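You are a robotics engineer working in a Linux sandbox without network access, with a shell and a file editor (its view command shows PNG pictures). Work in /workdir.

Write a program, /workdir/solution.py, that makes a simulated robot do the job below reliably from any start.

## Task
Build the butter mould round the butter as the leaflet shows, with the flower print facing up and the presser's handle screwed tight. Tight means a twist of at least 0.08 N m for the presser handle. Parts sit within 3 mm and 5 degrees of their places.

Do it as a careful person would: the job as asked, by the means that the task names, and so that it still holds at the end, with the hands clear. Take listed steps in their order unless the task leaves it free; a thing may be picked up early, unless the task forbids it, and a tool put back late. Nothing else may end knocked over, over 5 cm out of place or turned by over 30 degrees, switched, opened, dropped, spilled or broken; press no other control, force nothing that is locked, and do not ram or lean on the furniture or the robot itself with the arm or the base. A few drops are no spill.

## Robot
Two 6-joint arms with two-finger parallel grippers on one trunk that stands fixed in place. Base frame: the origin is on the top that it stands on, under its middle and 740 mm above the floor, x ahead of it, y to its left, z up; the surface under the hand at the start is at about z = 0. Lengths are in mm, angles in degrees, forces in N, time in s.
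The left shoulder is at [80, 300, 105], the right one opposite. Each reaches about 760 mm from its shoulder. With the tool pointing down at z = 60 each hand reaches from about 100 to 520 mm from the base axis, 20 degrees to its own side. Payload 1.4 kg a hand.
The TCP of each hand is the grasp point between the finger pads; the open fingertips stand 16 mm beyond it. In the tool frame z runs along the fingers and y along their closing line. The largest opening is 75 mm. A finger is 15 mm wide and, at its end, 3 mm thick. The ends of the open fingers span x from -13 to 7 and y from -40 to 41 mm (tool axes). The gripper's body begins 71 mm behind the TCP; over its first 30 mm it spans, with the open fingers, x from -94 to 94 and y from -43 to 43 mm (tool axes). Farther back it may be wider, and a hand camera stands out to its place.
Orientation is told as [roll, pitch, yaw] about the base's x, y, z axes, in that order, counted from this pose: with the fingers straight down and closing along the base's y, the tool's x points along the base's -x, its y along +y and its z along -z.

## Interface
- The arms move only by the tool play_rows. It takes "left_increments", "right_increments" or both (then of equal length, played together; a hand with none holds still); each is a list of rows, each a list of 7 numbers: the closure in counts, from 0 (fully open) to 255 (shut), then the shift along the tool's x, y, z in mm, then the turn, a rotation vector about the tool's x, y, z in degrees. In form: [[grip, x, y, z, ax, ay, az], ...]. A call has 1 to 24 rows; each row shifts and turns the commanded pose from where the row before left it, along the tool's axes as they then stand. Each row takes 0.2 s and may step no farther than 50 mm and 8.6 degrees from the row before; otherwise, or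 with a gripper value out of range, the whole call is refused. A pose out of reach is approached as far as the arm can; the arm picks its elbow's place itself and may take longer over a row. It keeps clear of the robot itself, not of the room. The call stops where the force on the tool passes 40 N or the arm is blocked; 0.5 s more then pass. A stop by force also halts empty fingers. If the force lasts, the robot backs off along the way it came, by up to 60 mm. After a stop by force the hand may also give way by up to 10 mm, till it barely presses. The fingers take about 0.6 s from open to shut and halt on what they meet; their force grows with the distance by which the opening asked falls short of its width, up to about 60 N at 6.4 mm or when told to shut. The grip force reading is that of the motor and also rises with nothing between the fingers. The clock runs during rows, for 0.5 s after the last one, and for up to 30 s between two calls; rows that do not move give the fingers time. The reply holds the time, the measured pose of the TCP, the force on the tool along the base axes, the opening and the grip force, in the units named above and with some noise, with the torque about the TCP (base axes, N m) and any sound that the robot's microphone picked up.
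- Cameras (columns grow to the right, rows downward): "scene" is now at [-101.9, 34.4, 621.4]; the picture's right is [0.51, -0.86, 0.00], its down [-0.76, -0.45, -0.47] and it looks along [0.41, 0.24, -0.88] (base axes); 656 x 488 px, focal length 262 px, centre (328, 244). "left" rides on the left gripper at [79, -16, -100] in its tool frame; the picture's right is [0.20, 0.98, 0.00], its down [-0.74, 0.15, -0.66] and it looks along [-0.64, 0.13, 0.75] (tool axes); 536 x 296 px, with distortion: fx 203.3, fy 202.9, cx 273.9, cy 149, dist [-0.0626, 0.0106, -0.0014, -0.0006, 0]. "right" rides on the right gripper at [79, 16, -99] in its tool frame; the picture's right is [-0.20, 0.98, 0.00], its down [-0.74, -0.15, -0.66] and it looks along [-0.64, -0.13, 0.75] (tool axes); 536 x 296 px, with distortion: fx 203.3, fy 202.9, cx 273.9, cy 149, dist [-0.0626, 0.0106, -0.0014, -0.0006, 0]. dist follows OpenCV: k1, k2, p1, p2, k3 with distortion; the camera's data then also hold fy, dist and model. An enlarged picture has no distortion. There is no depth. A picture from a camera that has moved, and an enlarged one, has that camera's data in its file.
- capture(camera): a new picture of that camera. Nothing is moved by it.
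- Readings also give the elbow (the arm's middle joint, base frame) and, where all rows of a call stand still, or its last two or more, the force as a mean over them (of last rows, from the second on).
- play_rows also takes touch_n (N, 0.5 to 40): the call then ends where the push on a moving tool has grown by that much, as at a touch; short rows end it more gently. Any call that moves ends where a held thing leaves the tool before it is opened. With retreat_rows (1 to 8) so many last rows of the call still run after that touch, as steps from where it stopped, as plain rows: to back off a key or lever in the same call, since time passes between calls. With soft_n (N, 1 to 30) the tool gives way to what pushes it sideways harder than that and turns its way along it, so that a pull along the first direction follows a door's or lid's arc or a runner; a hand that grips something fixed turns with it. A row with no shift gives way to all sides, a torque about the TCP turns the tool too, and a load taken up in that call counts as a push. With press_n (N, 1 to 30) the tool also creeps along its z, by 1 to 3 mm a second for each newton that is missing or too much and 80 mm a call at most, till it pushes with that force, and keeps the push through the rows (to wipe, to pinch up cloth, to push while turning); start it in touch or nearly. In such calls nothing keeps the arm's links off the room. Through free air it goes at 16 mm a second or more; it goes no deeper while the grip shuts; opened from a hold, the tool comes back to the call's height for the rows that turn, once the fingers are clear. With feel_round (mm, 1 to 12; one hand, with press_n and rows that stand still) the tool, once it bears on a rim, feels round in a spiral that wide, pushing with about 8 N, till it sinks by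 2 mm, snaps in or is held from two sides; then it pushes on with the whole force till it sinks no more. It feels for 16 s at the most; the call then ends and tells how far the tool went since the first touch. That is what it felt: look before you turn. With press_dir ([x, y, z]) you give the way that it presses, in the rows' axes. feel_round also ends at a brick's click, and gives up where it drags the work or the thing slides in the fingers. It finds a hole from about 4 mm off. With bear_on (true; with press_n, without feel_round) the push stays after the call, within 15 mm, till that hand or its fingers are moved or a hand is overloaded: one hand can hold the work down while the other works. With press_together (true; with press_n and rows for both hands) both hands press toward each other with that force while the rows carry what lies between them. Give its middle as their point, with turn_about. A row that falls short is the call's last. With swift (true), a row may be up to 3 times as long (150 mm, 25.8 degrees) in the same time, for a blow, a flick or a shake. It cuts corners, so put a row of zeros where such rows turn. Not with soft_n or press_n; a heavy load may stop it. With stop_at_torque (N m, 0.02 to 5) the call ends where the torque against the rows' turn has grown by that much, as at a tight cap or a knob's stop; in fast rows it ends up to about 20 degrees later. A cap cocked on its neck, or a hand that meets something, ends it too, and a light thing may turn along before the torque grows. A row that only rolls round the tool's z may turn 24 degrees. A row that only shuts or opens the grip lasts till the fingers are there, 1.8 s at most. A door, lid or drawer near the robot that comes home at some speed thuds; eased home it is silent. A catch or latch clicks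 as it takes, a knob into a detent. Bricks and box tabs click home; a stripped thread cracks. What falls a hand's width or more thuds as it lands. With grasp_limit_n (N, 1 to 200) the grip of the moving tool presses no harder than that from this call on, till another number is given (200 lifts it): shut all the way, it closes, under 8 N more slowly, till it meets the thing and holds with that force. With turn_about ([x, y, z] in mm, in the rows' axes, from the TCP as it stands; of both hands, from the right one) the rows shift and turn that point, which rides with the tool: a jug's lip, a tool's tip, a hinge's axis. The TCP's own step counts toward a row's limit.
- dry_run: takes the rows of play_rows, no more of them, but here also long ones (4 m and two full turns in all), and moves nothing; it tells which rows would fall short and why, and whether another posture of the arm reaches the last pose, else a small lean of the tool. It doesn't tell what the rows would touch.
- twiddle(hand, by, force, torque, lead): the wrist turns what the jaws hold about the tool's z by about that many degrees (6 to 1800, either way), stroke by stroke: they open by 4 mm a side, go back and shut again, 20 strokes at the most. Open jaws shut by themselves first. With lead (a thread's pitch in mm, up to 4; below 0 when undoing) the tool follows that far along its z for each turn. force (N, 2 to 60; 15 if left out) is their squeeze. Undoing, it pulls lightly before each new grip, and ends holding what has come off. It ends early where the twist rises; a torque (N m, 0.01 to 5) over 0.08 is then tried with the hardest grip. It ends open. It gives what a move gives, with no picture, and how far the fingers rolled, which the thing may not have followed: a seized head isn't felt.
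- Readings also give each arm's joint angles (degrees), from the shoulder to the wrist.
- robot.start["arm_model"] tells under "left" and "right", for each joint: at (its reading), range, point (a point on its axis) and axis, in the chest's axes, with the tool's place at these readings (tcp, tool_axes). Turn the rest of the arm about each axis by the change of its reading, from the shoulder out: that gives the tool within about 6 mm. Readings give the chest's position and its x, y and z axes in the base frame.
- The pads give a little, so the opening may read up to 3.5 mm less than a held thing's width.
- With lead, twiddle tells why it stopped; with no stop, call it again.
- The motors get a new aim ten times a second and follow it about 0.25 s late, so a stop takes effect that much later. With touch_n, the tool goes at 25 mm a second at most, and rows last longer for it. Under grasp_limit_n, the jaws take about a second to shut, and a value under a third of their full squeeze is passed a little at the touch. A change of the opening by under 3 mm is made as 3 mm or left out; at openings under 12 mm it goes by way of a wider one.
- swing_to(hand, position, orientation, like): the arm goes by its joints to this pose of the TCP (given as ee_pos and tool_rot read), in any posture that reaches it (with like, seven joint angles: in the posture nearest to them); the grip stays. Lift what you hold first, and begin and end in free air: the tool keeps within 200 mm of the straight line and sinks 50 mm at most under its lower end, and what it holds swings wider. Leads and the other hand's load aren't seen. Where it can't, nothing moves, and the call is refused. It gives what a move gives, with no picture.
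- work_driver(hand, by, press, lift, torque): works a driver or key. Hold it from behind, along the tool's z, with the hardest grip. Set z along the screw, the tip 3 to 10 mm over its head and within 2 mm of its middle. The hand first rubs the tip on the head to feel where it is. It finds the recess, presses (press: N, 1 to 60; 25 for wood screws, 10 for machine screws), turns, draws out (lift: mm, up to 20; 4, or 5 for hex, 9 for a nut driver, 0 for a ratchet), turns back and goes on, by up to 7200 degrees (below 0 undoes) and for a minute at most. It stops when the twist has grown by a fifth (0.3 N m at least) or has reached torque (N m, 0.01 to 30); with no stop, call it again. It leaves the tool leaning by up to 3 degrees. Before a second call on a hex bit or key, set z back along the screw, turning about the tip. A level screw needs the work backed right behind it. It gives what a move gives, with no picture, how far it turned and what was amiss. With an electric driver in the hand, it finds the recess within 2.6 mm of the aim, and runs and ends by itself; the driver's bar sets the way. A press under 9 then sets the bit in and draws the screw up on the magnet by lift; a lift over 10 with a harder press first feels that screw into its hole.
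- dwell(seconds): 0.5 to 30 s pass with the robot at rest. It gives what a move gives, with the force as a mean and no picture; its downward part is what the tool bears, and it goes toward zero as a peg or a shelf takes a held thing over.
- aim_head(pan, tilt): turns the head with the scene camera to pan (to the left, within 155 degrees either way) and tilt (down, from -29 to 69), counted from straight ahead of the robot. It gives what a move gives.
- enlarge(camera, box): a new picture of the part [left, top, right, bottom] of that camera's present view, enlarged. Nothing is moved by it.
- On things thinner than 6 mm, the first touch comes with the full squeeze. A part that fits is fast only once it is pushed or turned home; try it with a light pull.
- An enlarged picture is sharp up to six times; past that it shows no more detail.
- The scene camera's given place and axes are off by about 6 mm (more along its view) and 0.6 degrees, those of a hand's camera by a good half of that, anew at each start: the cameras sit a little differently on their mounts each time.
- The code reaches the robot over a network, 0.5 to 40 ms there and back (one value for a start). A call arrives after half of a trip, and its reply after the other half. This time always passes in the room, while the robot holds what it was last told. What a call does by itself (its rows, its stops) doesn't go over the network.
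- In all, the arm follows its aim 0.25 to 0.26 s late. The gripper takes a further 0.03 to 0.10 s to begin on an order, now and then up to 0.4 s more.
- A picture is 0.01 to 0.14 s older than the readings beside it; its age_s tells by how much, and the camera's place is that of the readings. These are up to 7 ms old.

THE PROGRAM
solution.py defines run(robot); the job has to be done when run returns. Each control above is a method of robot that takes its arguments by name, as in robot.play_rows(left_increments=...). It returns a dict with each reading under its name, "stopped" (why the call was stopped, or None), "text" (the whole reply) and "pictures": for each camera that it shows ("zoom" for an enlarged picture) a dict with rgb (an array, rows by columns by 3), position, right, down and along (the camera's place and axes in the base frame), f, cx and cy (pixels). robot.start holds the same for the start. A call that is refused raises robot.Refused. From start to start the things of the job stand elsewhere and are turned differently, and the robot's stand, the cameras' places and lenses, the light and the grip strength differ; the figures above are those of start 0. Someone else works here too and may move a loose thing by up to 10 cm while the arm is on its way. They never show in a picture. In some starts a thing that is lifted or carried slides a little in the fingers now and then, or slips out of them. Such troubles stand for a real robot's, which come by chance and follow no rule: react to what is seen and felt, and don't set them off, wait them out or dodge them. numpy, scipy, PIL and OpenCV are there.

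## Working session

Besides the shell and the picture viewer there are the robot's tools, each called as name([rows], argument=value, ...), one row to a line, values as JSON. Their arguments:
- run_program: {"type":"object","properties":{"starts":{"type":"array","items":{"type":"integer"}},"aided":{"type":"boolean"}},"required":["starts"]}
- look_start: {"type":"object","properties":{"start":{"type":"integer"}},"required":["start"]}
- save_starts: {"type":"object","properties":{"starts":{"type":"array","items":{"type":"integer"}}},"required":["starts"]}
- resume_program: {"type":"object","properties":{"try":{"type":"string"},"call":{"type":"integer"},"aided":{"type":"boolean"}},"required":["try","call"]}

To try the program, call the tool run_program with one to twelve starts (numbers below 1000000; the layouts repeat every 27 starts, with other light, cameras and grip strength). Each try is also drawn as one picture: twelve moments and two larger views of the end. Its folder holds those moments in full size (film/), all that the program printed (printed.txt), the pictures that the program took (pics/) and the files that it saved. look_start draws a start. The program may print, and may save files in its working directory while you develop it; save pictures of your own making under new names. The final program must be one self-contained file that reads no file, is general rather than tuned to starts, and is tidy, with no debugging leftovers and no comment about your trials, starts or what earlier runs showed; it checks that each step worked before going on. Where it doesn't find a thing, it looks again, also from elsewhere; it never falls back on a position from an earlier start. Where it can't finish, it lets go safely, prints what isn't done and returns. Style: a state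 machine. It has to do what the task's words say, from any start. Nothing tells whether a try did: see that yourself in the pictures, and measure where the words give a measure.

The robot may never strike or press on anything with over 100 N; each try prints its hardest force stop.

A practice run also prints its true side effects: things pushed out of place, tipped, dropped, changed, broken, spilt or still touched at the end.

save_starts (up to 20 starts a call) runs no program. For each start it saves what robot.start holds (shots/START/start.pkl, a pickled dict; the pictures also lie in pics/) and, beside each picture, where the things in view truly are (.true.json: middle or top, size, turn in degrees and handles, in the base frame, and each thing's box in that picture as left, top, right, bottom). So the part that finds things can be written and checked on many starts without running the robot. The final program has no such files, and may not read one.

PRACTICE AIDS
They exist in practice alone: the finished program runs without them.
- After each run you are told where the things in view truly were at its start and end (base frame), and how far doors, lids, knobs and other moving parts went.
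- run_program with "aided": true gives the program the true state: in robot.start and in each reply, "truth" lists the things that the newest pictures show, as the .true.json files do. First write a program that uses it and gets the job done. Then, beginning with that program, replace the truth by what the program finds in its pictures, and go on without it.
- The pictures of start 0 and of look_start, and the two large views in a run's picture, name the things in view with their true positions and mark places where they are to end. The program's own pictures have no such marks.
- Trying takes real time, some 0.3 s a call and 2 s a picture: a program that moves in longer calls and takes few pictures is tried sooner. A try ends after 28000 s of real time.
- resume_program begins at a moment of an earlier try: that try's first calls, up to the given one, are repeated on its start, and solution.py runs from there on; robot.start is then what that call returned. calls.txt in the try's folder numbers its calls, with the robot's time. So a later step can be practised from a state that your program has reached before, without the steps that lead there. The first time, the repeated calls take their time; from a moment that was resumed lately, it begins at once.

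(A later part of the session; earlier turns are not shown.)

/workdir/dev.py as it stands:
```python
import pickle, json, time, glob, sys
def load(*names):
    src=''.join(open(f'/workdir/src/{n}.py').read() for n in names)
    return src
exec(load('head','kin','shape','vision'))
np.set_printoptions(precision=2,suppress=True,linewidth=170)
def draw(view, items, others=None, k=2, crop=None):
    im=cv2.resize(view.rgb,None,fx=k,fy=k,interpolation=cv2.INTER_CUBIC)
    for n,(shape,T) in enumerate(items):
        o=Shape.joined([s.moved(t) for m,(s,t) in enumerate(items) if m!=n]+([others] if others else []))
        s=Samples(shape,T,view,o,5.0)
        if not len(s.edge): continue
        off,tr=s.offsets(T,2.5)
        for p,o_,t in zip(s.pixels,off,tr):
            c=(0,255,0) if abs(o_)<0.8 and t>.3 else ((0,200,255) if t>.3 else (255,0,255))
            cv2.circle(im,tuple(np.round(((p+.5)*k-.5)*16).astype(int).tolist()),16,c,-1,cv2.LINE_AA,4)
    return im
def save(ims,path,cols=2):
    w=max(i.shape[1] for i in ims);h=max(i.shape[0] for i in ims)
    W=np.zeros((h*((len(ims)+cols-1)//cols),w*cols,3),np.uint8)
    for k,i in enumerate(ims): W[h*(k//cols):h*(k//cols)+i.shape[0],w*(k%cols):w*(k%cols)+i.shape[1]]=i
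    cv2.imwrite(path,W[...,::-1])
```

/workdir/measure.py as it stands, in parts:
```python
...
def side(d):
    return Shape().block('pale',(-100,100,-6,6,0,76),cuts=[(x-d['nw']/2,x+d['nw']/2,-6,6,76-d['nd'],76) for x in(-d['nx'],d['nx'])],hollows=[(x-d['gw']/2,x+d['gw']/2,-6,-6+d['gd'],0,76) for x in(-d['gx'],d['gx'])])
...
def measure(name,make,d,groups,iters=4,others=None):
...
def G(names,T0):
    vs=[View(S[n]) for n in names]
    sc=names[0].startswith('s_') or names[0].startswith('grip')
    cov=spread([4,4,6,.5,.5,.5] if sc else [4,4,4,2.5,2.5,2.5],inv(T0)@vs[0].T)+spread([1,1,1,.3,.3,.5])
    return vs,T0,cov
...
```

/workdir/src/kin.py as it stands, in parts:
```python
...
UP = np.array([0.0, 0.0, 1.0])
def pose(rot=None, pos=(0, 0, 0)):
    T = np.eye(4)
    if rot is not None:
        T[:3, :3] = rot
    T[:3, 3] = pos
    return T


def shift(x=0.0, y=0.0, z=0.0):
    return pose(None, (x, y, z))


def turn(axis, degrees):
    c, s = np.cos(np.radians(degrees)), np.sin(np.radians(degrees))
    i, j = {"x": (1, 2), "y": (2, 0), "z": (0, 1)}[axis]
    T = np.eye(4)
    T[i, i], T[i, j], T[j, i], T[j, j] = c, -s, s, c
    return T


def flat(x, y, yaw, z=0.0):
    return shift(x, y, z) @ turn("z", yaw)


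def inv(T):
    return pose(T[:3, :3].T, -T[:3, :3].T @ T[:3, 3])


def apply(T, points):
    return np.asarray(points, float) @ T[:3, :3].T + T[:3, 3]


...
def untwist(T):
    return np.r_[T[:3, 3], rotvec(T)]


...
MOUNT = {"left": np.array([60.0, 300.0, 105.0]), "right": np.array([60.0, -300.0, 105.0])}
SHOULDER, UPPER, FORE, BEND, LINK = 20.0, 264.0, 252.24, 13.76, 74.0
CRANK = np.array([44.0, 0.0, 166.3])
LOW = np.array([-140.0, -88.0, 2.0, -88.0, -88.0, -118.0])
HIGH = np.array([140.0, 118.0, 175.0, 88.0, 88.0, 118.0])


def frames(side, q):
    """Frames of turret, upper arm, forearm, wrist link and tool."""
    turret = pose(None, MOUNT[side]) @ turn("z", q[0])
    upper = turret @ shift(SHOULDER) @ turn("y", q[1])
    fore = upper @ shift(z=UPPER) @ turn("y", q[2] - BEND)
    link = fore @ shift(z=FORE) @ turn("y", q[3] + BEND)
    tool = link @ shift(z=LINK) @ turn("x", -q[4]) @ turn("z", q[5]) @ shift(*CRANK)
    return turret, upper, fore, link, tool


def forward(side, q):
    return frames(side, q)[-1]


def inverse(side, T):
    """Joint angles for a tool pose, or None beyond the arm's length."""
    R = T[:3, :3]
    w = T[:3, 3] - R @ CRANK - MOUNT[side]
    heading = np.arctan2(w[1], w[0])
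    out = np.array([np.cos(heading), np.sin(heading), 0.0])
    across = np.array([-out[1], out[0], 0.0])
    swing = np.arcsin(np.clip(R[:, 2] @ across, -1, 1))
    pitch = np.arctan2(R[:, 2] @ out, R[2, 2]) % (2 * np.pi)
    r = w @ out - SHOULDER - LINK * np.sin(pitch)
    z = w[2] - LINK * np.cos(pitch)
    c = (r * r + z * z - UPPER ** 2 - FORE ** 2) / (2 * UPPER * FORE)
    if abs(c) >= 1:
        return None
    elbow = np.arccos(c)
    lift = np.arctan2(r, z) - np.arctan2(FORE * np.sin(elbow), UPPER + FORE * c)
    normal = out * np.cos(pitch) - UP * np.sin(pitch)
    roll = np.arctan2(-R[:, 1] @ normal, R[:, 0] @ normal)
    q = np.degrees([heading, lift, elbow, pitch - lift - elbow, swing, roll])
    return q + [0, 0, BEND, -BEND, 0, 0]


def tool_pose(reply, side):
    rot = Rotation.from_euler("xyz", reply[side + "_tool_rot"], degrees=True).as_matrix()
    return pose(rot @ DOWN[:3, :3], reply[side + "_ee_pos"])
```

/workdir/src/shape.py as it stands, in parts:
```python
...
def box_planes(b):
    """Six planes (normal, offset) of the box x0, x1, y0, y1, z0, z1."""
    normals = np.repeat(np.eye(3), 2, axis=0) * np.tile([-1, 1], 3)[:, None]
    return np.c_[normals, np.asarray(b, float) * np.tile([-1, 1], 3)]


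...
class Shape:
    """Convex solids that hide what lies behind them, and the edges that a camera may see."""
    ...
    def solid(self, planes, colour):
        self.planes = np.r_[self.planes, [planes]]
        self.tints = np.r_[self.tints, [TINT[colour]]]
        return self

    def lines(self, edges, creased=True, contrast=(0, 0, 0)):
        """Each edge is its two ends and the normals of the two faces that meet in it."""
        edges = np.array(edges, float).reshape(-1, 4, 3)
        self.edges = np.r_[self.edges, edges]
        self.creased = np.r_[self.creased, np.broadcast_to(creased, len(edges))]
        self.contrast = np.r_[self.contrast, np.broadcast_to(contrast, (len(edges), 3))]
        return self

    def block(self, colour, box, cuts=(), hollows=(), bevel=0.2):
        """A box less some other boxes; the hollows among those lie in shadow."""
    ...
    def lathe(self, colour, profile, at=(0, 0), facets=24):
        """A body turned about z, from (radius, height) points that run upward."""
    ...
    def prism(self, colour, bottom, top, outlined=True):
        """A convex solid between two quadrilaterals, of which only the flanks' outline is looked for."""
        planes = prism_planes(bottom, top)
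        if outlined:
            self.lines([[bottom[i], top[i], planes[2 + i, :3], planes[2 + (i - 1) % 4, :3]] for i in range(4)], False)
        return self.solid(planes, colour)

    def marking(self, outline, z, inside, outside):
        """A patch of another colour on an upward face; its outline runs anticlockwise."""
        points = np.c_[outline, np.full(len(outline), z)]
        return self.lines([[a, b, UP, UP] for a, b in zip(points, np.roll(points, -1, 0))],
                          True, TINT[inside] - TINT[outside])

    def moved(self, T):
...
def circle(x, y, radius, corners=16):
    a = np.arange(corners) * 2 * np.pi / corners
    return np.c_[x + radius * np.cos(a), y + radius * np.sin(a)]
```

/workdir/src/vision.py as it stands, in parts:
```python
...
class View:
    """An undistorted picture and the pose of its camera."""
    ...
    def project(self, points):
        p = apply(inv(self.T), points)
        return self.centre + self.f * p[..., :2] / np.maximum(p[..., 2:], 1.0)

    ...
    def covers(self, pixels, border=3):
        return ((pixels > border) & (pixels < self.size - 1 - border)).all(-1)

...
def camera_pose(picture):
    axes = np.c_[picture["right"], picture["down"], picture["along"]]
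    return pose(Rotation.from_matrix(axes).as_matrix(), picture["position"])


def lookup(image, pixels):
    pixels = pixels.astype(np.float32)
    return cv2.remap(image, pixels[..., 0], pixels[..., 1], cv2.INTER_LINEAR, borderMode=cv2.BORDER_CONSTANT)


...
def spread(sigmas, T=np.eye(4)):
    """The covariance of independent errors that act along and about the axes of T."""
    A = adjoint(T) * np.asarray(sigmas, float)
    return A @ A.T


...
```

View /workdir/tmp/c.png

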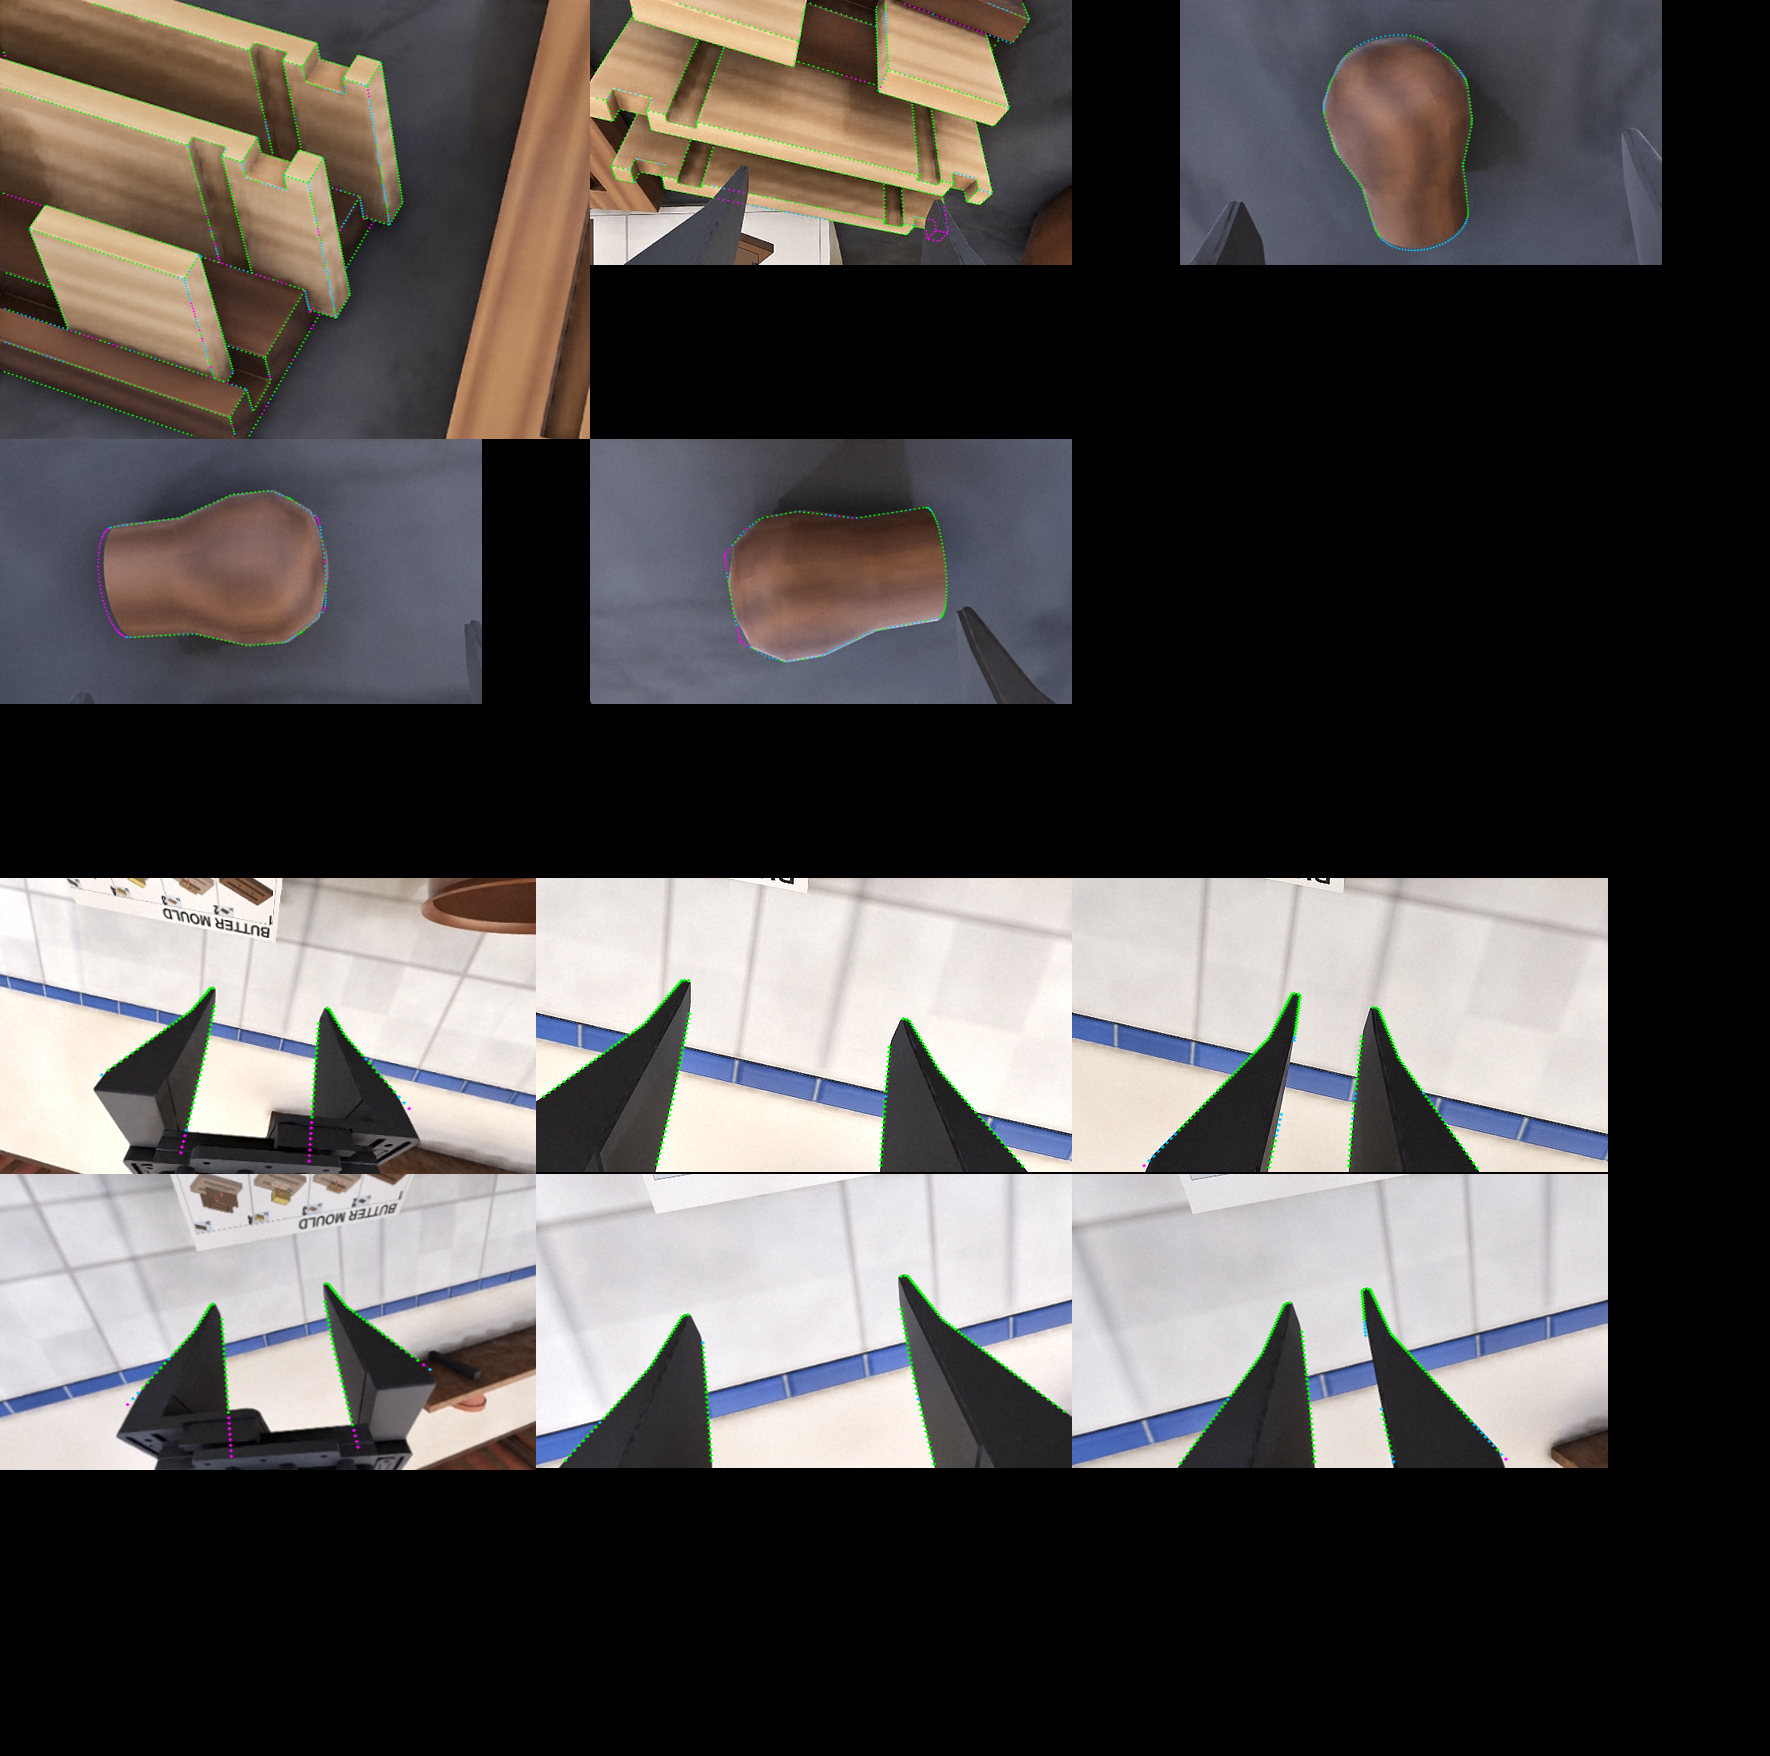

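```bash
cd /workdir
cat > src/parts.py <<'E'


# ---------------------------------------------------------------- the things of the job

def make_base():
    shape = Shape().block("base", (-130, 130, -70, 70, 0, 25), bevel=0.1,
                          hollows=[(-100.5, 100.5, y - 6.5, y + 6.5, 17, 25) for y in (-32, 32)])
    for x in (-42, 42):
        shape.lathe("brass", [(3.5, 25), (3.5, 31), (1.8, 35)], (x, 0), 12)
    return shape


def make_plate():
    shape = Shape().block("pale", (-54, 54, -25, 25, 0, 12))
    for x in (-42, 42):
        shape.marking(circle(x, 0, 4.3), 12, "hollow", "pale")
    return shape


def make_hand(opening):
    shape = Shape()
    for s in (-1, 1):
        tip, knuckle, root = ([[x0, s * (opening / 2 + y0), z], [x1, s * (opening / 2 + y0), z],
                               [x1, s * (opening / 2 + y1), z], [x0, s * (opening / 2 + y1), z]]
                              for z, x0, x1, y0, y1 in FINGER)
        shape.prism("hand", tip, knuckle).prism("hand", knuckle, root)
        shape.lines([[tip[1], tip[2], UP, [1, 0, 0]]], False)
    return shape.solid(box_planes((-94, 6, -28 - opening / 2, 28 + opening / 2, -85, -55)), "hand")


FINGER = [(16, -6, 6.5, 0, 2.75), (-9.8, -25.3, 6.5, 0, 7.3), (-56, -73.6, 7.2, 4.9, 26)]
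HANDLE_PROFILE = [(13, 0), (13, 17), (17.3, 30), (18, 38), (15.5, 45), (10, 50)]
SHAPES = {
    "base": make_base(),
    "plate": make_plate(),
    "butter": Shape().block("butter", (-52, 52, -23.5, 23.5, 0, 48), bevel=0.5),
    "side": Shape().block("pale", (-100, 100, -6, 6, 0, 76), cuts=[(x - 7.5, x + 7.5, -6, 6, 68, 76) for x in (-83, 83)],
                          hollows=[(x - 6.2, x + 6.2, -6, -2.2, 0, 76) for x in (-61.3, 61.3)]),
    "end": Shape().block("pale", (-29, 29, -5.7, 5.7, 0, 68)),
    "yoke": Shape().block("dark", (-51, 51, -7, 7, 0, 42), cuts=[(-39, 39, -7, 7, 0, 22)]),
    "presser": Shape().block("pale", (-54, 54, -25, 25, 0, 15)).lathe("brass", [(6, 15), (6, 26.5), (4.5, 29)]),
    "handle": Shape().lathe("dark", HANDLE_PROFILE, facets=32),
    "rack": Shape().block("dark", (-90, 90, -66, 66, 0, 22), cuts=[(-90, 90, y - 7, y + 7, 8, 22) for y in (-46, 0, 46)]),
    "saucer": Shape().block("white", (-75, 75, -45, 45, 0, 12), cuts=[(-70, 70, -40, 40, 4, 12)], bevel=0.5),
}
E
sed -i "s/exec(load('head','kin','shape','vision'))/exec(load('head','kin','shape','vision','parts'))/" dev.py
cat > tmp/m3.py <<'E'
exec(open('measure.py').read().split("if __name__")[0])
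def handle(d): return Shape().lathe('dark',[(d['r0'],0),(d['r1'],d['z1']),(d['r2'],d['z2']),(18,d['z3']),(d['r4'],d['z4']),(d['r5'],d['H'])],facets=48)
def hpose(x,y,yaw): return flat(x,y,yaw,17)@turn('y',82)@shift(z=-25.5)
T=hpose(348,-429,180-22)
gs=[G([n],T) for n in ('handle_z4','handle2_z4','handle3_z4','s_handle')]
gs=[(v,t,c+spread([1,1,1,3,.1,.1],shift(z=25))) for v,t,c in gs]
ims=measure('handle',handle,dict(r0=13.5,r1=13.5,z1=17,r2=17.5,z2=30,z3=39,r4=15.5,z4=45,r5=10,H=50),gs,6)[:3]
ims=measure('presser',presser,dict(w=50,H=14,r=6,h=26,t=4.5),[G(['presser','presser_z2','presser_z5'],flat(160,-415,62)),G(['scene1'],flat(160,-415,62))],6)
S7=pickle.load(open('runs/007_start3/shots.pkl','rb')); M=pickle.load(open('tmp/mount3.pkl','rb'))
B=flat(398,-45,-11); data={}
t=time.time()
for n,s in S7.items():
    if not n.startswith('cal_'): continue
    sd='left' if 'left' in n else 'right'
    tool=s['tool']; cam=tool@inv(M[sd])@inv(tool)@camera_pose(s)
    v=View(s,cam)
    f=fit(SHAPES['base'],B,spread([4,4,4,2.5,2.5,2.5],inv(B)@cam),[v],make_hand(75).moved(tool))
    true=B@inv(f.T)@tool
    q=inverse(sd,tool); qt=inverse(sd,true)
    print(n,'%.2f %3d'%(f.support,f.amount),q.round(0),'c',q-inverse(sd,s['cmd']),'t',qt-q,untwist(inv(tool)@true)[:3].round(1))
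print(time.time()-t)
E
python3 tmp/m3.py
```

```text
handle r0=13.90(0.06) r1=13.97(0.06) z1=15.96(0.28) r2=17.97(0.09) z2=29.87(0.33) z3=39.82(0.24) r4=13.07(0.14) z4=47.75(0.21) r5=8.19(0.35) H=50.46(0.17)
   cam err [-4.65  2.08 -3.68  1.13  3.61 -4.05] sup 0.73
   cam err [-7.26 -1.18 -3.97 -0.49  4.61 -2.9 ] sup 0.75
   cam err [-3.42  1.59 -1.04  0.59  2.12 -4.74] sup 0.65
   cam err [ 49.23  25.94 -23.22  -0.39  -3.1   -3.89] sup 0.68
presser w=49.92(0.08) H=16.96(0.93) r=5.99(0.04) h=26.08(1.12) t=4.50(2.98)
   cam err [ 3.43 -0.59 -5.41  0.5   0.17 -0.77] sup 0.90
   cam err [0.51 0.03 0.12 0.2  0.54 1.  ] sup 0.36
cal_right0 0.90 191 [ 32.   4. 107.  45.  22. -99.] c [-0.3  -0.69 -0.15  0.16 -0.31  0.39] t [ 0.22  0.48 -0.1   0.54 -1.72 -0.13] [4.  3.5 1.6]
cal_right1 0.86 174 [ 46.  12.  91.  54. -27.  92.] c [-0.24 -0.8   0.91 -0.45  0.18 -0.28] t [-0.14 -0.09  0.4   0.1  -0.5  -0.5 ] [-2.  -3.   1.7]
cal_right2 0.89 222 [ 35.  10.  91.  53.  -1. -59.] c [ 0.24  0.51  0.1   0.   -0.21  0.63] t [ 0.68  0.65 -0.29  0.73 -1.62  0.02] [1.1 2.  1.8]
cal_right3 0.90 205 [ 44.   7. 102.  51.   6. -71.] c [-0.14  0.56 -0.02 -0.07 -0.51  0.62] t [ 0.39  0.68 -0.27  0.62 -1.95  0.01] [3.9 1.  1.6]
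cal_right4 0.94 176 [26. 11. 88. 62. 11. 86.] c [ 0.34 -1.04  1.41 -0.77 -0.45 -0.32] t [-0.04  0.49 -0.09  0.57 -0.76 -0.63] [-2.8 -3.   3.2]
cal_right5 0.87 131 [35. 22. 79. 63. -9. 44.] c [-0.33 -0.62  0.63 -0.19  0.52  0.38] t [ 0.08  0.96 -0.97  1.12 -1.19 -0.27] [-0.9 -2.9  2.6]
cal_right6 0.91 115 [ 51.  31.  55.  77. -10. -22.] c [-0.36 -0.76  0.71 -0.32  0.37  0.52] t [ 0.27  0.59 -0.22  0.63 -1.59 -0.04] [ 2.7 -1.3  2. ]
cal_right7 0.93 174 [28. 26. 73. 76.  7. 69.] c [ 0.38  0.57 -0.02 -0.02 -0.55 -0.38] t [ 0.12  0.77 -0.62  0.77 -0.98 -0.54] [-1.8 -2.1  2.9]
cal_right8 0.88 133 [ 64.  16.  87.  58. -27. -36.] c [-0.17  0.71 -0.5   0.7   0.79  0.97] t [ 0.19  0.7   0.07  0.35 -1.52 -0.14] [2.5 0.2 2.7]
cal_right9 0.80 116 [ 41.  18.  80.  77. -23.  64.] c [ 0.31 -0.51  0.51 -0.25 -0.42 -0.37] t [ 0.26  0.87 -0.73  0.73 -0.97 -0.45] [-0.6 -0.5  1.8]
cal_right10 0.89 174 [31. 22. 80. 70.  9. 11.] c [ 0.18 -1.27  1.17  0.13 -0.26  0.32] t [ 0.52  0.64 -0.53  0.75 -1.66 -0.09] [ 1.  -2.1  1.9]
cal_right11 0.93  72 [ 45.  16.  87.  60.  22. -82.] c [-0.3   0.4   0.03  0.18 -0.2   0.36] t [ 0.35  0.63 -0.23  0.6  -2.15 -0.09] [5.4 1.6 2. ]
cal_right12 0.85 137 [ 38.  31.  64.  71.  27. -24.] c [ 0.07 -1.18  1.49 -0.66 -0.24 -0.7 ] t [ 0.51  0.55 -0.38  0.62 -1.93 -0.25] [ 3.1 -2.2  2.7]
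cal_right12_0 0.86 138 [ 38.  30.  64.  70.  27. -24.] c [ 0.14 -1.01  0.32  0.07 -0.27 -0.58] t [ 0.49  0.51 -0.25  0.51 -1.94 -0.19] [ 3.3 -2.3  2.9]
cal_right12_1 0.86 137 [ 38.  31.  63.  71.  27. -24.] c [ 0.27 -1.11  1.18 -0.51 -0.29 -0.48] t [ 0.38  0.64 -0.43  0.75 -1.87 -0.26] [ 3.7 -2.9  2.6]
cal_right12_2 0.86 131 [ 38.  32.  61.  72.  27. -24.] c [ 0.34 -0.95  1.06 -0.6  -0.33 -0.11] t [ 0.45  0.59 -0.44  0.68 -1.82 -0.21] [ 3.1 -2.2  2.6]
cal_right12_3 0.84 146 [ 38.  32.  62.  71.  27. -24.] c [ 0.01  0.41  0.31  0.06 -0.22 -0.47] t [ 0.31  0.83 -0.64  0.81 -1.85 -0.27] [ 3.5 -3.6  2.9]
cal_right12_4 0.86 147 [ 38.  32.  62.  71.  27. -23.] c [-0.32 -0.49  1.62 -0.15 -0.06 -0.54] t [ 0.14  0.8  -0.65  0.87 -1.9  -0.27] [ 3.9 -4.7  2.1]
cal_right12_5 0.85 147 [ 38.  32.  63.  71.  27. -23.] c [ 0.1   0.35  0.42 -0.14 -0.32  0.14] t [ 0.36  0.73 -0.56  0.77 -1.84 -0.21] [ 3.4 -3.1  2.7]
cal_right13 0.89 140 [29. 37. 47. 80. 16. -6.] c [ 0.07 -0.72  0.57 -0.23  0.58 -0.65] t [ 0.31  1.32 -1.81  1.6  -1.29 -0.51] [ 1.5 -2.2  2.2]
cal_right13_0 0.87 143 [29. 37. 49. 79. 16. -7.] c [ 0.04  0.   -0.6   0.65  0.64 -0.69] t [ 0.33  1.37 -1.79  1.63 -1.29 -0.47] [ 1.7 -2.1  2.6]
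cal_right13_1 0.88 139 [29. 37. 47. 81. 16. -6.] c [ 0.06 -0.68  0.37  0.03  0.57 -0.66] t [ 0.42  1.19 -1.59  1.51 -1.45 -0.36] [ 1.8 -1.7  2.3]
cal_right13_2 0.89 133 [29. 39. 44. 82. 16. -6.] c [ 0.14 -1.04  1.12 -0.46  0.47 -0.28] t [ 0.37  1.41 -1.99  1.73 -1.3  -0.41] [ 1.6 -1.6  2.3]
cal_right13_3 0.88 149 [29. 39. 47. 81. 16. -6.] c [-0.07  0.89  0.32  0.3   0.53 -0.55] t [ 0.3   1.31 -1.57  1.47 -1.46 -0.32] [ 1.9 -2.8  3. ]
cal_right13_4 0.89 145 [29. 39. 46. 81. 16. -6.] c [-0.55 -0.06  1.28 -0.17  0.64 -0.71] t [ 0.13  1.26 -1.65  1.52 -1.48 -0.33] [ 1.8 -4.   2.1]
cal_right13_5 0.89 145 [29. 39. 46. 81. 16. -6.] c [-0.02  0.89 -0.39  0.37  0.48 -0.08] t [ 0.18  1.26 -1.46  1.39 -1.41 -0.35] [ 2.  -3.7  2.9]
cal_left0 0.95 192 [-32.  32.  64.  64. -26. -73.] c [ 0.32 -0.78  0.59 -0.16  0.47  0.36] t [-0.2   0.74 -0.41  0.7   2.06  0.29] [-5.2  4.3  5.4]
cal_left1 0.86 113 [-45.  35.  58.  63.   6. -18.] c [ 0.4  -0.38 -0.18  0.83 -0.56 -0.11] t [-0.5   1.5  -1.77  1.64  2.35  0.07] [1.1 2.8 3.7]
cal_left2 0.88 111 [-41.  47.  36.  73. -19.  22.] c [-0.28 -1.43  2.03 -1.41  0.65 -0.61] t [-0.96  3.04 -5.13  3.75  2.86  0.21] [3.1 0.  4.2]
cal_left3 0.85 186 [-62.  45.  46.  82.  10.  24.] c [ 0.34  1.61 -1.53  0.31 -0.67 -0.03] t [-0.69  1.35 -1.05  1.02  2.76 -0.16] [1.4 1.2 3.2]
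cal_left4 0.87 180 [-44.  45.  40.  86. -15.  99.] c [-0.28 -0.24  0.01 -0.    0.58 -0.39] t [-0.95  1.67 -2.22  1.81  3.16 -0.09] [ 2.1 -1.8  3.4]
cal_left5 0.89 142 [-44.  51.  33.  75. -17.  37.] c [ 0.09  0.31 -0.96  0.54  0.29  0.28] t [-0.94  3.29 -5.53  3.91  3.03  0.21] [ 3.4 -0.2  4.1]
cal_left6 0.92 175 [-33.  44.  48.  71. -18. -52.] c [-0.22  1.37 -1.04  0.7   0.19  0.39] t [-0.72  1.53 -1.86  1.59  2.2   0.22] [0.1 3.2 6.7]
cal_left7 0.91 149 [-45.  33.  53.  79.  12. -84.] c [ 0.3   1.42 -1.53  0.33 -0.43  0.38] t [-0.36  1.07 -0.96  0.88  1.98  0.16] [-2.   1.3  4.8]
cal_left8 0.93 116 [-42.  33.  55.  66. -19.  55.] c [-0.28 -0.5  -0.12  0.67  0.37 -0.44] t [-0.86  1.63 -2.15  2.18  2.8   0.29] [ 3.6 -1.1  3.6]
cal_left9 0.90 193 [-66.  33.  70.  69.  26.  46.] c [ 0.43  0.67 -0.82 -0.07 -0.77  0.39] t [-0.55  0.75  0.14  0.29  2.77 -0.08] [2.2 0.5 1.6]
cal_left10 0.94 154 [-37.  42.  50.  82. -27. -62.] c [-0.27 -0.49  0.21 -0.44  0.61  0.1 ] t [-0.24  1.05 -0.86  0.91  1.71  0.59] [-3.9  3.9  5.5]
cal_left11 0.91 206 [-44.  47.  37.  81.  -6. -79.] c [ 0.26 -0.37  0.11 -0.12 -0.36  0.16] t [-0.33  1.21 -1.43  1.14  2.26  0.22] [-3.6  2.5  5.6]
cal_left12 0.93 237 [-60.  27.  80.  57.  19.  74.] c [ 0.5   1.13 -0.72  0.38 -0.8  -0.29] t [-0.68  1.15 -0.56  0.98  3.03 -0.1 ] [ 2.2 -1.2  1.5]
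cal_left12_0 0.92 238 [-60.  27.  82.  55.  20.  74.] c [ 0.42  0.98 -0.69  0.55 -0.63 -0.21] t [-0.66  1.18 -0.59  0.99  3.02 -0.09] [ 2.3 -1.1  1.5]
cal_left12_1 0.93 241 [-60.  27.  81.  56.  20.  74.] c [ 0.42  1.07  0.29  0.   -0.61 -0.23] t [-0.66  1.17 -0.53  0.94  3.05 -0.05] [ 2.4 -1.1  1.7]
cal_left12_2 0.93 235 [-60.  27.  80.  56.  19.  75.] c [ 0.06  0.39  0.16 -0.1  -0.5  -0.14] t [-0.97  0.99 -0.35  0.77  2.97 -0.08] [-0.1 -1.4  0.7]
cal_left12_3 0.93 235 [-60.  27.  80.  56.  20.  75.] c [ 0.47  1.   -0.78 -0.05 -0.62  0.41] t [-0.68  1.06 -0.31  0.72  3.06 -0.05] [ 2.1 -1.4  1.8]
cal_left12_4 0.91 236 [-60.  26.  82.  56.  20.  75.] c [ 0.06  0.99 -0.68  0.43 -0.45  0.02] t [-0.71  1.14 -0.49  0.92  3.04 -0.05] [ 2.  -1.2  1.5]
cal_left12_5 0.91 232 [-60.  26.  82.  56.  20.  75.] c [ 0.45 -0.13  0.68 -0.24 -0.55  0.39] t [-0.67  1.1  -0.57  1.    3.05  0.01] [ 2.5 -1.   1.1]
cal_left13 0.93 208 [-52.  48.  41.  76.  19.  34.] c [-0.05 -0.14 -0.86  0.35  0.24  0.57] t [-1.02  2.05 -2.74  2.16  2.83 -0.1 ] [-0.7 -1.4  0.4]
cal_left13_0 0.92 215 [-52.  48.  43.  74.  19.  34.] c [-0.04  0.3  -1.12  0.66  0.19  0.58] t [-0.96  1.78 -2.12  1.74  2.74 -0.09] [-0.5 -1.4  0.9]
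cal_left13_1 0.92 216 [-52.  48.  43.  75.  19.  34.] c [-0.05 -0.35  0.86 -0.42  0.24  0.48] t [-0.94  1.78 -2.17  1.77  2.75 -0.08] [-0.4 -1.2  0.8]
cal_left13_2 0.93 207 [-52.  49.  39.  76.  19.  34.] c [-0.11 -0.61 -0.04 -0.09  0.2   0.06] t [-1.01  1.98 -2.86  2.2   2.82 -0.21] [-0.7 -1.1 -0.5]
cal_left13_3 0.92 218 [-52.  49.  41.  76.  19.  34.] c [ 0.2   0.81 -0.89  0.39  0.13  0.41] t [-0.81  2.09 -2.69  2.11  2.82 -0.12] [ 0.4 -0.4  1.4]
cal_left13_4 0.90 225 [-52.  48.  45.  74.  19.  34.] c [-0.01  1.42 -0.65  0.36  0.18  0.1 ] t [-0.99  2.06 -2.49  2.    2.83 -0.16] [-0.7 -1.4  1.4]
cal_left13_5 0.92 208 [-52.  48.  42.  75.  19.  34.] c [ 0.22 -0.73 -0.19 -0.01  0.07  0.39] t [-0.79  2.04 -2.82  2.23  2.82 -0.1 ] [0.5 0.1 0.6]
6.967578649520874
```

```bash
cd /workdir
python3 - <<'E'
s=open('src/kin.py').read()
a=s.index('def turn(');b=s.index('def flat(')
s=s[:a]+'''def turn(axis, degrees):
    c, s = np.cos(np.radians(degrees)), np.sin(np.radians(degrees))
    i, j = {"x": (1, 2), "y": (2, 0), "z": (0, 1)}[axis]
    T = np.zeros(np.shape(degrees) + (4, 4)) + np.eye(4)
    T[..., i, i], T[..., i, j], T[..., j, i], T[..., j, j] = c, -s, s, c
    return T


'''+s[b:]
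s=s.replace('''    return np.asarray(points, float) @ T[:3, :3].T + T[:3, 3]
''','''    points = np.asarray(points, float)
    if T.ndim == 2:
        return points @ T[:3, :3].T + T[:3, 3]
    return points @ np.swapaxes(T[..., :3, :3], -1, -2) + T[..., None, :3, 3]
''')
a=s.index('def frames(');b=s.index('def tool_pose(')
s=s[:a]+'''def frames(side, q):
    """Frames of upper arm, forearm, wrist link and tool, for one or many sets of joint angles."""
    q = np.moveaxis(np.asarray(q, float), -1, 0)
    upper = pose(None, MOUNT[side]) @ turn("z", q[0]) @ shift(SHOULDER) @ turn("y", q[1])
    fore = upper @ shift(z=UPPER) @ turn("y", q[2] - BEND)
    link = fore @ shift(z=FORE) @ turn("y", q[3] + BEND)
    tool = link @ shift(z=LINK) @ turn("x", -q[4]) @ turn("z", q[5]) @ shift(*CRANK)
    return upper, fore, link, tool


def forward(side, q):
    return frames(side, q)[-1]


def inverse(side, T):
    """Joint angles for one or many tool poses; beyond the arm's length the elbow comes out past its stop."""
    R = T[..., :3, :3]
    w = T[..., :3, 3] - R @ CRANK - MOUNT[side]
    heading = np.arctan2(w[..., 1], w[..., 0])
    R = turn("z", -np.degrees(heading))[..., :3, :3] @ R
    swing = np.arcsin(np.clip(R[..., 1, 2], -1, 1))
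    pitch = np.arctan2(R[..., 0, 2], R[..., 2, 2]) % (2 * np.pi)
    r = np.hypot(w[..., 0], w[..., 1]) - SHOULDER - LINK * np.sin(pitch)
    z = w[..., 2] - LINK * np.cos(pitch)
    c = np.clip((r * r + z * z - UPPER ** 2 - FORE ** 2) / (2 * UPPER * FORE), -1, 1)
    elbow = np.arccos(c)
    lift = np.arctan2(r, z) - np.arctan2(FORE * np.sin(elbow), UPPER + FORE * c)
    normal = R[..., 0, :] * np.cos(pitch)[..., None] - R[..., 2, :] * np.sin(pitch)[..., None]
    roll = np.arctan2(-normal[..., 1], normal[..., 0])
    q = np.degrees(np.stack([heading, lift, elbow, pitch - lift - elbow, swing, roll], -1))
    return q + [0, 0, BEND, -BEND, 0, 0]


def leeway(q):
    """Degrees to the nearest end of a joint's useful range."""
    return np.minimum(q - LOW, HIGH - q).min(-1)


'''+s[b:]
s=s.replace("LOW = np.array([-140.0, -88.0, 2.0, -88.0, -88.0, -118.0])","LOW = np.array([-140.0, -88.0, 22.0, -88.0, -80.0, -118.0])").replace("HIGH = np.array([140.0, 118.0, 175.0, 88.0, 88.0, 118.0])","HIGH = np.array([140.0, 118.0, 165.0, 88.0, 80.0, 118.0])")
open('src/kin.py','w').write(s)
s=open('src/parts.py').read()
s=s.replace("HANDLE_PROFILE = [(13, 0), (13, 17), (17.3, 30), (18, 38), (15.5, 45), (10, 50)]","HANDLE_PROFILE = [(14, 0), (14, 16), (18, 30), (18, 40), (13, 48), (6, 51)]")
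open('src/parts.py','w').write(s)
E
cat > tmp/reach.py <<'E'
exec(open('dev.py').read())
def grip(tip,lean,x=0,yaw=0):
    a=np.radians(lean); low=max(z*np.cos(a)+xx*np.sin(a) for xx,z in((6.5,6),(-6,6),(-25,-20)))
    return shift(x,0,tip+low)@turn('z',yaw)@turn('y',180-lean)@shift(z=-10)
def best(B,target,tip,lift,yaws=(0,180),xs=(0,),leans=range(-45,61,5)):
    out=[]
    for side in('left','right'):
        G=[(l,y,x) for l in leans for y in yaws for x in xs]
        Ts=np.array([[shift(z=h)@B@target@grip(tip,l,x,y) for h in(0,lift)] for l,y,x in G])
        m=leeway(inverse(side,Ts)).min(1)
        ok=[g for g,v in zip(G,m) if v>5]
        out.append(f"{side[0]}{m.max():4.0f}/"+(f"{min(ok,key=lambda g:abs(g[0]))[0]:3d}" if ok else '  -'))
    return max(out,key=lambda s:float(s[1:5]))
for i in range(27):
    t=json.load(open(f'shots/{i}/pics/000_scene.true.json'))['things']
    b=[x for x in t if 'base' in x['name']][0]; B=flat(*b['centre'][:2],b['yaw'])
    if B[0,0]*(B[0,3]-60)+B[1,0]*(B[1,3]-300*np.sign(B[1,3]))<0: B=B@turn('z',180)
    print('%2d'%i,'pl',best(B,shift(z=25),2,18),'bu',best(B,shift(z=37),14,12),'sd',best(B,shift(0,32,17),65,16),best(B,shift(0,-32,17),65,16),
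      'endF',best(B,flat(61.3,0,90,25),55,74),'endE',best(B,flat(61.3,0,90,25),55,74,(90,270)),'yk',best(B,flat(83,0,90,63),28,34,xs=(0,-25,25)),'pr',best(B,shift(z=85),4.5,16),'ha',best(B,shift(z=100),30,22,range(0,360,15)))
E
python3 tmp/reach.py
```

```text
 0 pl l  50/  0 bu l  53/  0 sd l  51/  5 l  50/  0 endF l   6/-40 endE l  53/ 20 yk l  13/-25 pr l  50/  5 ha l  51/ 10
 1 pl r  58/  5 bu r  61/  5 sd r  55/ 15 r  57/ 10 endF l  41/ 15 endE r  48/ 15 yk l  46/  5 pr r  58/ 15 ha r  60/ 20
 2 pl r  64/ 15 bu r  61/ 15 sd r  58/ 25 r  63/ 20 endF l  46/ 25 endE r  58/ 40 yk l  47/ 15 pr r  59/ 20 ha r  63/ 25
 3 pl l  55/ 10 bu l  55/ 15 sd l  54/ 15 l  50/ 25 endF r  39/ 30 endE l  49/ 40 yk r  40/ 25 pr l  52/ 20 ha l  64/ 25
 4 pl l  56/  0 bu l  57/  5 sd l  55/  5 l  57/ 10 endF r  41/ 15 endE l  42/ 15 yk r  46/ 10 pr l  55/ 10 ha l  56/ 15
 5 pl r  48/  0 bu r  49/  0 sd l  43/ 10 r  47/  0 endF l  40/ 35 endE r  45/ 20 yk l  42/ 30 pr r  44/  0 ha l  60/ 20
 6 pl l  46/  0 bu l  47/  0 sd l  45/  0 l  46/  0 endF l   0/  - endE l  48/ 15 yk l   8/-20 pr l  44/  0 ha l  46/-10
 7 pl r  47/  0 bu r  46/  0 sd r  46/  0 r  46/  0 endF l  57/ 40 endE r  47/ 15 yk l  56/ 35 pr r  45/  0 ha l  68/ 35
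 8 pl l  60/  5 bu l  60/  5 sd l  58/ 10 l  59/ 15 endF l  -5/  - endE l  59/ 30 yk l  -8/  - pr l  60/ 15 ha l  59/ 20
 9 pl l  44/ 50 bu l  41/ 50 sd l  46/ 50 l  19/ 60 endF r  45/ 15 endE l  41/ 50 yk r  52/  5 pr l  33/ 55 ha r  49/-10
10 pl r  38/  0 bu r  38/  0 sd r  39/  0 r  36/  0 endF l  40/ 50 endE r  37/ 10 yk l  43/ 45 pr r  37/  0 ha l  65/ 40
11 pl r  37/  0 bu r  37/  0 sd r  37/  0 r  38/  0 endF l  62/ 40 endE r  39/ 10 yk l  62/ 35 pr r  36/  0 ha l  68/ 40
12 pl l  46/  0 bu l  49/  0 sd l  47/  0 l  47/  0 endF l  -6/  - endE l  48/ 15 yk r  18/ 60 pr l  45/  0 ha l  47/-10
13 pl r  54/  0 bu r  52/  0 sd r  55/  5 r  52/  5 endF r   5/  - endE r  53/ 20 yk r  11/-35 pr r  53/  5 ha r  53/-15
14 pl r  36/  0 bu r  34/  0 sd l  36/ 50 r  26/  0 endF r  48/ 20 endE r  28/-15 yk r  53/ 10 pr r  28/  0 ha r  52/-15
15 pl l  54/  0 bu l  52/  5 sd l  51/  5 l  47/ 15 endF r  39/ 10 endE l  49/ 25 yk r  47/  0 pr l  48/ 10 ha l  56/ 15
16 pl l  41/  0 bu l  42/  0 sd l  40/  0 l  42/  0 endF r  60/ 25 endE l  41/ 10 yk r  66/ 20 pr l  41/  0 ha r  64/-25
17 pl r  64/ 40 bu r  62/ 40 sd r  60/ 40 r  53/ 45 endF l  48/ 15 endE l   7/-35 yk l  57/ 10 pr r  56/ 45 ha l  53/ 15
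18 pl l  65/ 30 bu l  64/ 30 sd l  67/ 30 l  61/ 35 endF r  27/  5 endE l  59/ 30 yk r  36/  0 pr l  64/ 35 ha l  67/ 40
19 pl r  57/  0 bu r  55/  5 sd r  54/ 10 r  55/  5 endF l  38/ 15 endE r  44/ 15 yk l  42/ 10 pr r  55/ 10 ha r  57/-15
20 pl l  60/ 40 bu l  58/ 45 sd l  49/ 50 l  56/ 45 endF r  46/ 15 endE r  12/-20 yk r  53/  5 pr l  52/ 45 ha r  50/ 10
21 pl l  50/  0 bu l  53/  0 sd l  51/  5 l  51/  5 endF r  47/ 15 endE l  54/ 20 yk r  54/  5 pr l  51/  5 ha r  56/ 15
22 pl l  58/  5 bu l  58/  5 sd l  58/ 10 l  57/ 10 endF r  53/ 30 endE l  61/ 30 yk r  53/ 25 pr l  57/ 10 ha r  62/ 20
23 pl l  49/  0 bu l  48/  0 sd l  47/  0 l  47/  0 endF r  42/ 50 endE l  48/ 15 yk r  53/ 45 pr l  48/  0 ha r  56/ 45
24 pl r  39/  0 bu r  39/  0 sd r  38/  0 r  38/  0 endF l  64/ 40 endE r  40/ 10 yk l  62/ 30 pr r  37/  0 ha l  67/ 35
25 pl l  35/ 45 bu l  35/ 45 sd l  36/ 40 r  31/  0 endF r  14/-10 endE r  33/  5 yk r  27/  0 pr r  33/  0 ha l  59/ 45
26 pl l  38/  0 bu l  36/  0 sd l  30/  0 l  29/  0 endF l  37/ 10 endE l  31/ 10 yk r  46/ 45 pr l  28/  0 ha l  40/ -5
```

```bash
cd /workdir
cat > tmp/col.py <<'E'
exec(open('dev.py').read())
KIND={'butter mould base':'base','flower print plate':'plate','chilled butter block':'butter','grooved side board':'side','end board':'end','clamping yoke':'yoke','presser plate':'presser','presser handle':'handle','milk setting bowl':'bowl','butter saucer':'saucer','leaflet':'leaflet','board rack':'rack','cream crock':'crock'}
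st={}
for i in range(27):
    s=pickle.load(open(f'shots/{i}/start.pkl','rb')); v=View(s['pictures']['scene'])
    t=json.load(open(f'shots/{i}/pics/000_scene.true.json'))['things']
    L=np.log(cv2.GaussianBlur(v.rgb.astype(np.float32),(0,0),.7)+8)
    g=np.stack(np.meshgrid(np.arange(50,500,10.),np.arange(-500,500,10.),[0.]),-1).reshape(1,-1,3)
    px=v.project(g); tab=np.median(lookup(L,px)[v.covers(px)],0)
    st.setdefault('tab',[]).append(np.exp(tab)-8)
    for x in t:
        k=KIND[x['name']]; c=np.array(x['centre'],float)
        if k in('side','end','rack'): continue
        P=dict(base=[(0,0,25),(0,55,25),(115,0,25)],plate=[(48,18,12),(-48,-18,12),(0,0,12)],presser=[(30,0,15),(-30,0,15)],butter=[(0,0,48),(0,0,24)],yoke=[(0,0,34),(25,0,34),(-25,0,34)],handle=[(0,0,17)],saucer=[(60,30,4),(-60,-30,4)],bowl=[(0,0,10),(60,0,20)],crock=[(0,0,70),(0,40,70)],leaflet=[(190,-50,30)])[k]
        d=np.median(lookup(L,v.project(apply(flat(c[0],c[1],x['yaw']),P))[None])[0],0)-tab
        st.setdefault(k,[]).append([d.mean(),d[0]-d[2],d[1]-(d[0]+d[2])/2])
        if k in('crock','bowl','leaflet') and i%9==0: print(k,x['size'],x['yaw'])
for k,a in st.items():
    a=np.array(a); print(k,len(a),*[np.percentile(a[:,j],[3,20,50,80,97]) for j in range(3)])
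E
python3 tmp/col.py
```

```text
bowl [304.0, 296.0, 85.0] -94.0
leaflet [420.0, 193.0, 265.0] -94.0
leaflet [420.0, 193.0, 265.0] -98.0
crock [220.0, 214.0, 193.0] -87.0
crock [220.0, 214.0, 193.0] -82.0
leaflet [420.0, 193.0, 265.0] -89.0
bowl [304.0, 296.0, 85.0] -82.0
tab 27 [56.01 64.76 72.79 77.73 84.15] [59.09 67.11 76.   80.33 83.  ] [68.17 73.59 83.44 88.05 92.41]
base 27 [0.27 0.3  0.35 0.4  0.49] [0.6  0.64 0.67 0.7  0.75] [0.   0.01 0.02 0.03 0.04]
plate 26 [0.49 0.55 0.68 0.77 0.96] [0.25 0.43 0.52 0.57 0.61] [0.02 0.04 0.06 0.07 0.09]
butter 27 [0.82 0.87 0.92 0.99 1.12] [0.04 0.43 0.51 0.57 0.62] [0.   0.17 0.18 0.2  0.22]
yoke 53 [-0.4  -0.29 -0.17 -0.05  1.05] [-0.04  0.05  0.14  0.27  0.46] [-0.15 -0.03  0.01  0.05  0.13]
presser 27 [0.66 0.75 0.83 0.92 1.02] [0.18 0.29 0.43 0.47 0.52] [0.02 0.05 0.06 0.07 0.09]
handle 27 [-0.1   0.05  0.1   0.17  0.67] [0.2  0.51 0.55 0.64 0.68] [-0.05 -0.04 -0.03 -0.03 -0.  ]
bowl 23 [-0.34 -0.06  0.27  0.63  0.73] [-0.02  0.02  0.16  0.34  0.38] [-0.01 -0.    0.03  0.06  0.07]
saucer 27 [0.48 0.72 0.93 1.01 1.09] [-0.    0.02  0.05  0.11  0.32] [0.01 0.01 0.02 0.03 0.11]
leaflet 22 [-0.46  0.15  0.89  0.97  1.  ] [-0.05  0.03  0.06  0.1   0.15] [-0.01  0.01  0.02  0.03  0.03]
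crock 19 [-0.29 -0.01  0.26  0.33  0.39] [0.16 0.4  0.45 0.53 0.66] [-0.09 -0.08 -0.08 -0.06 -0.04]
```

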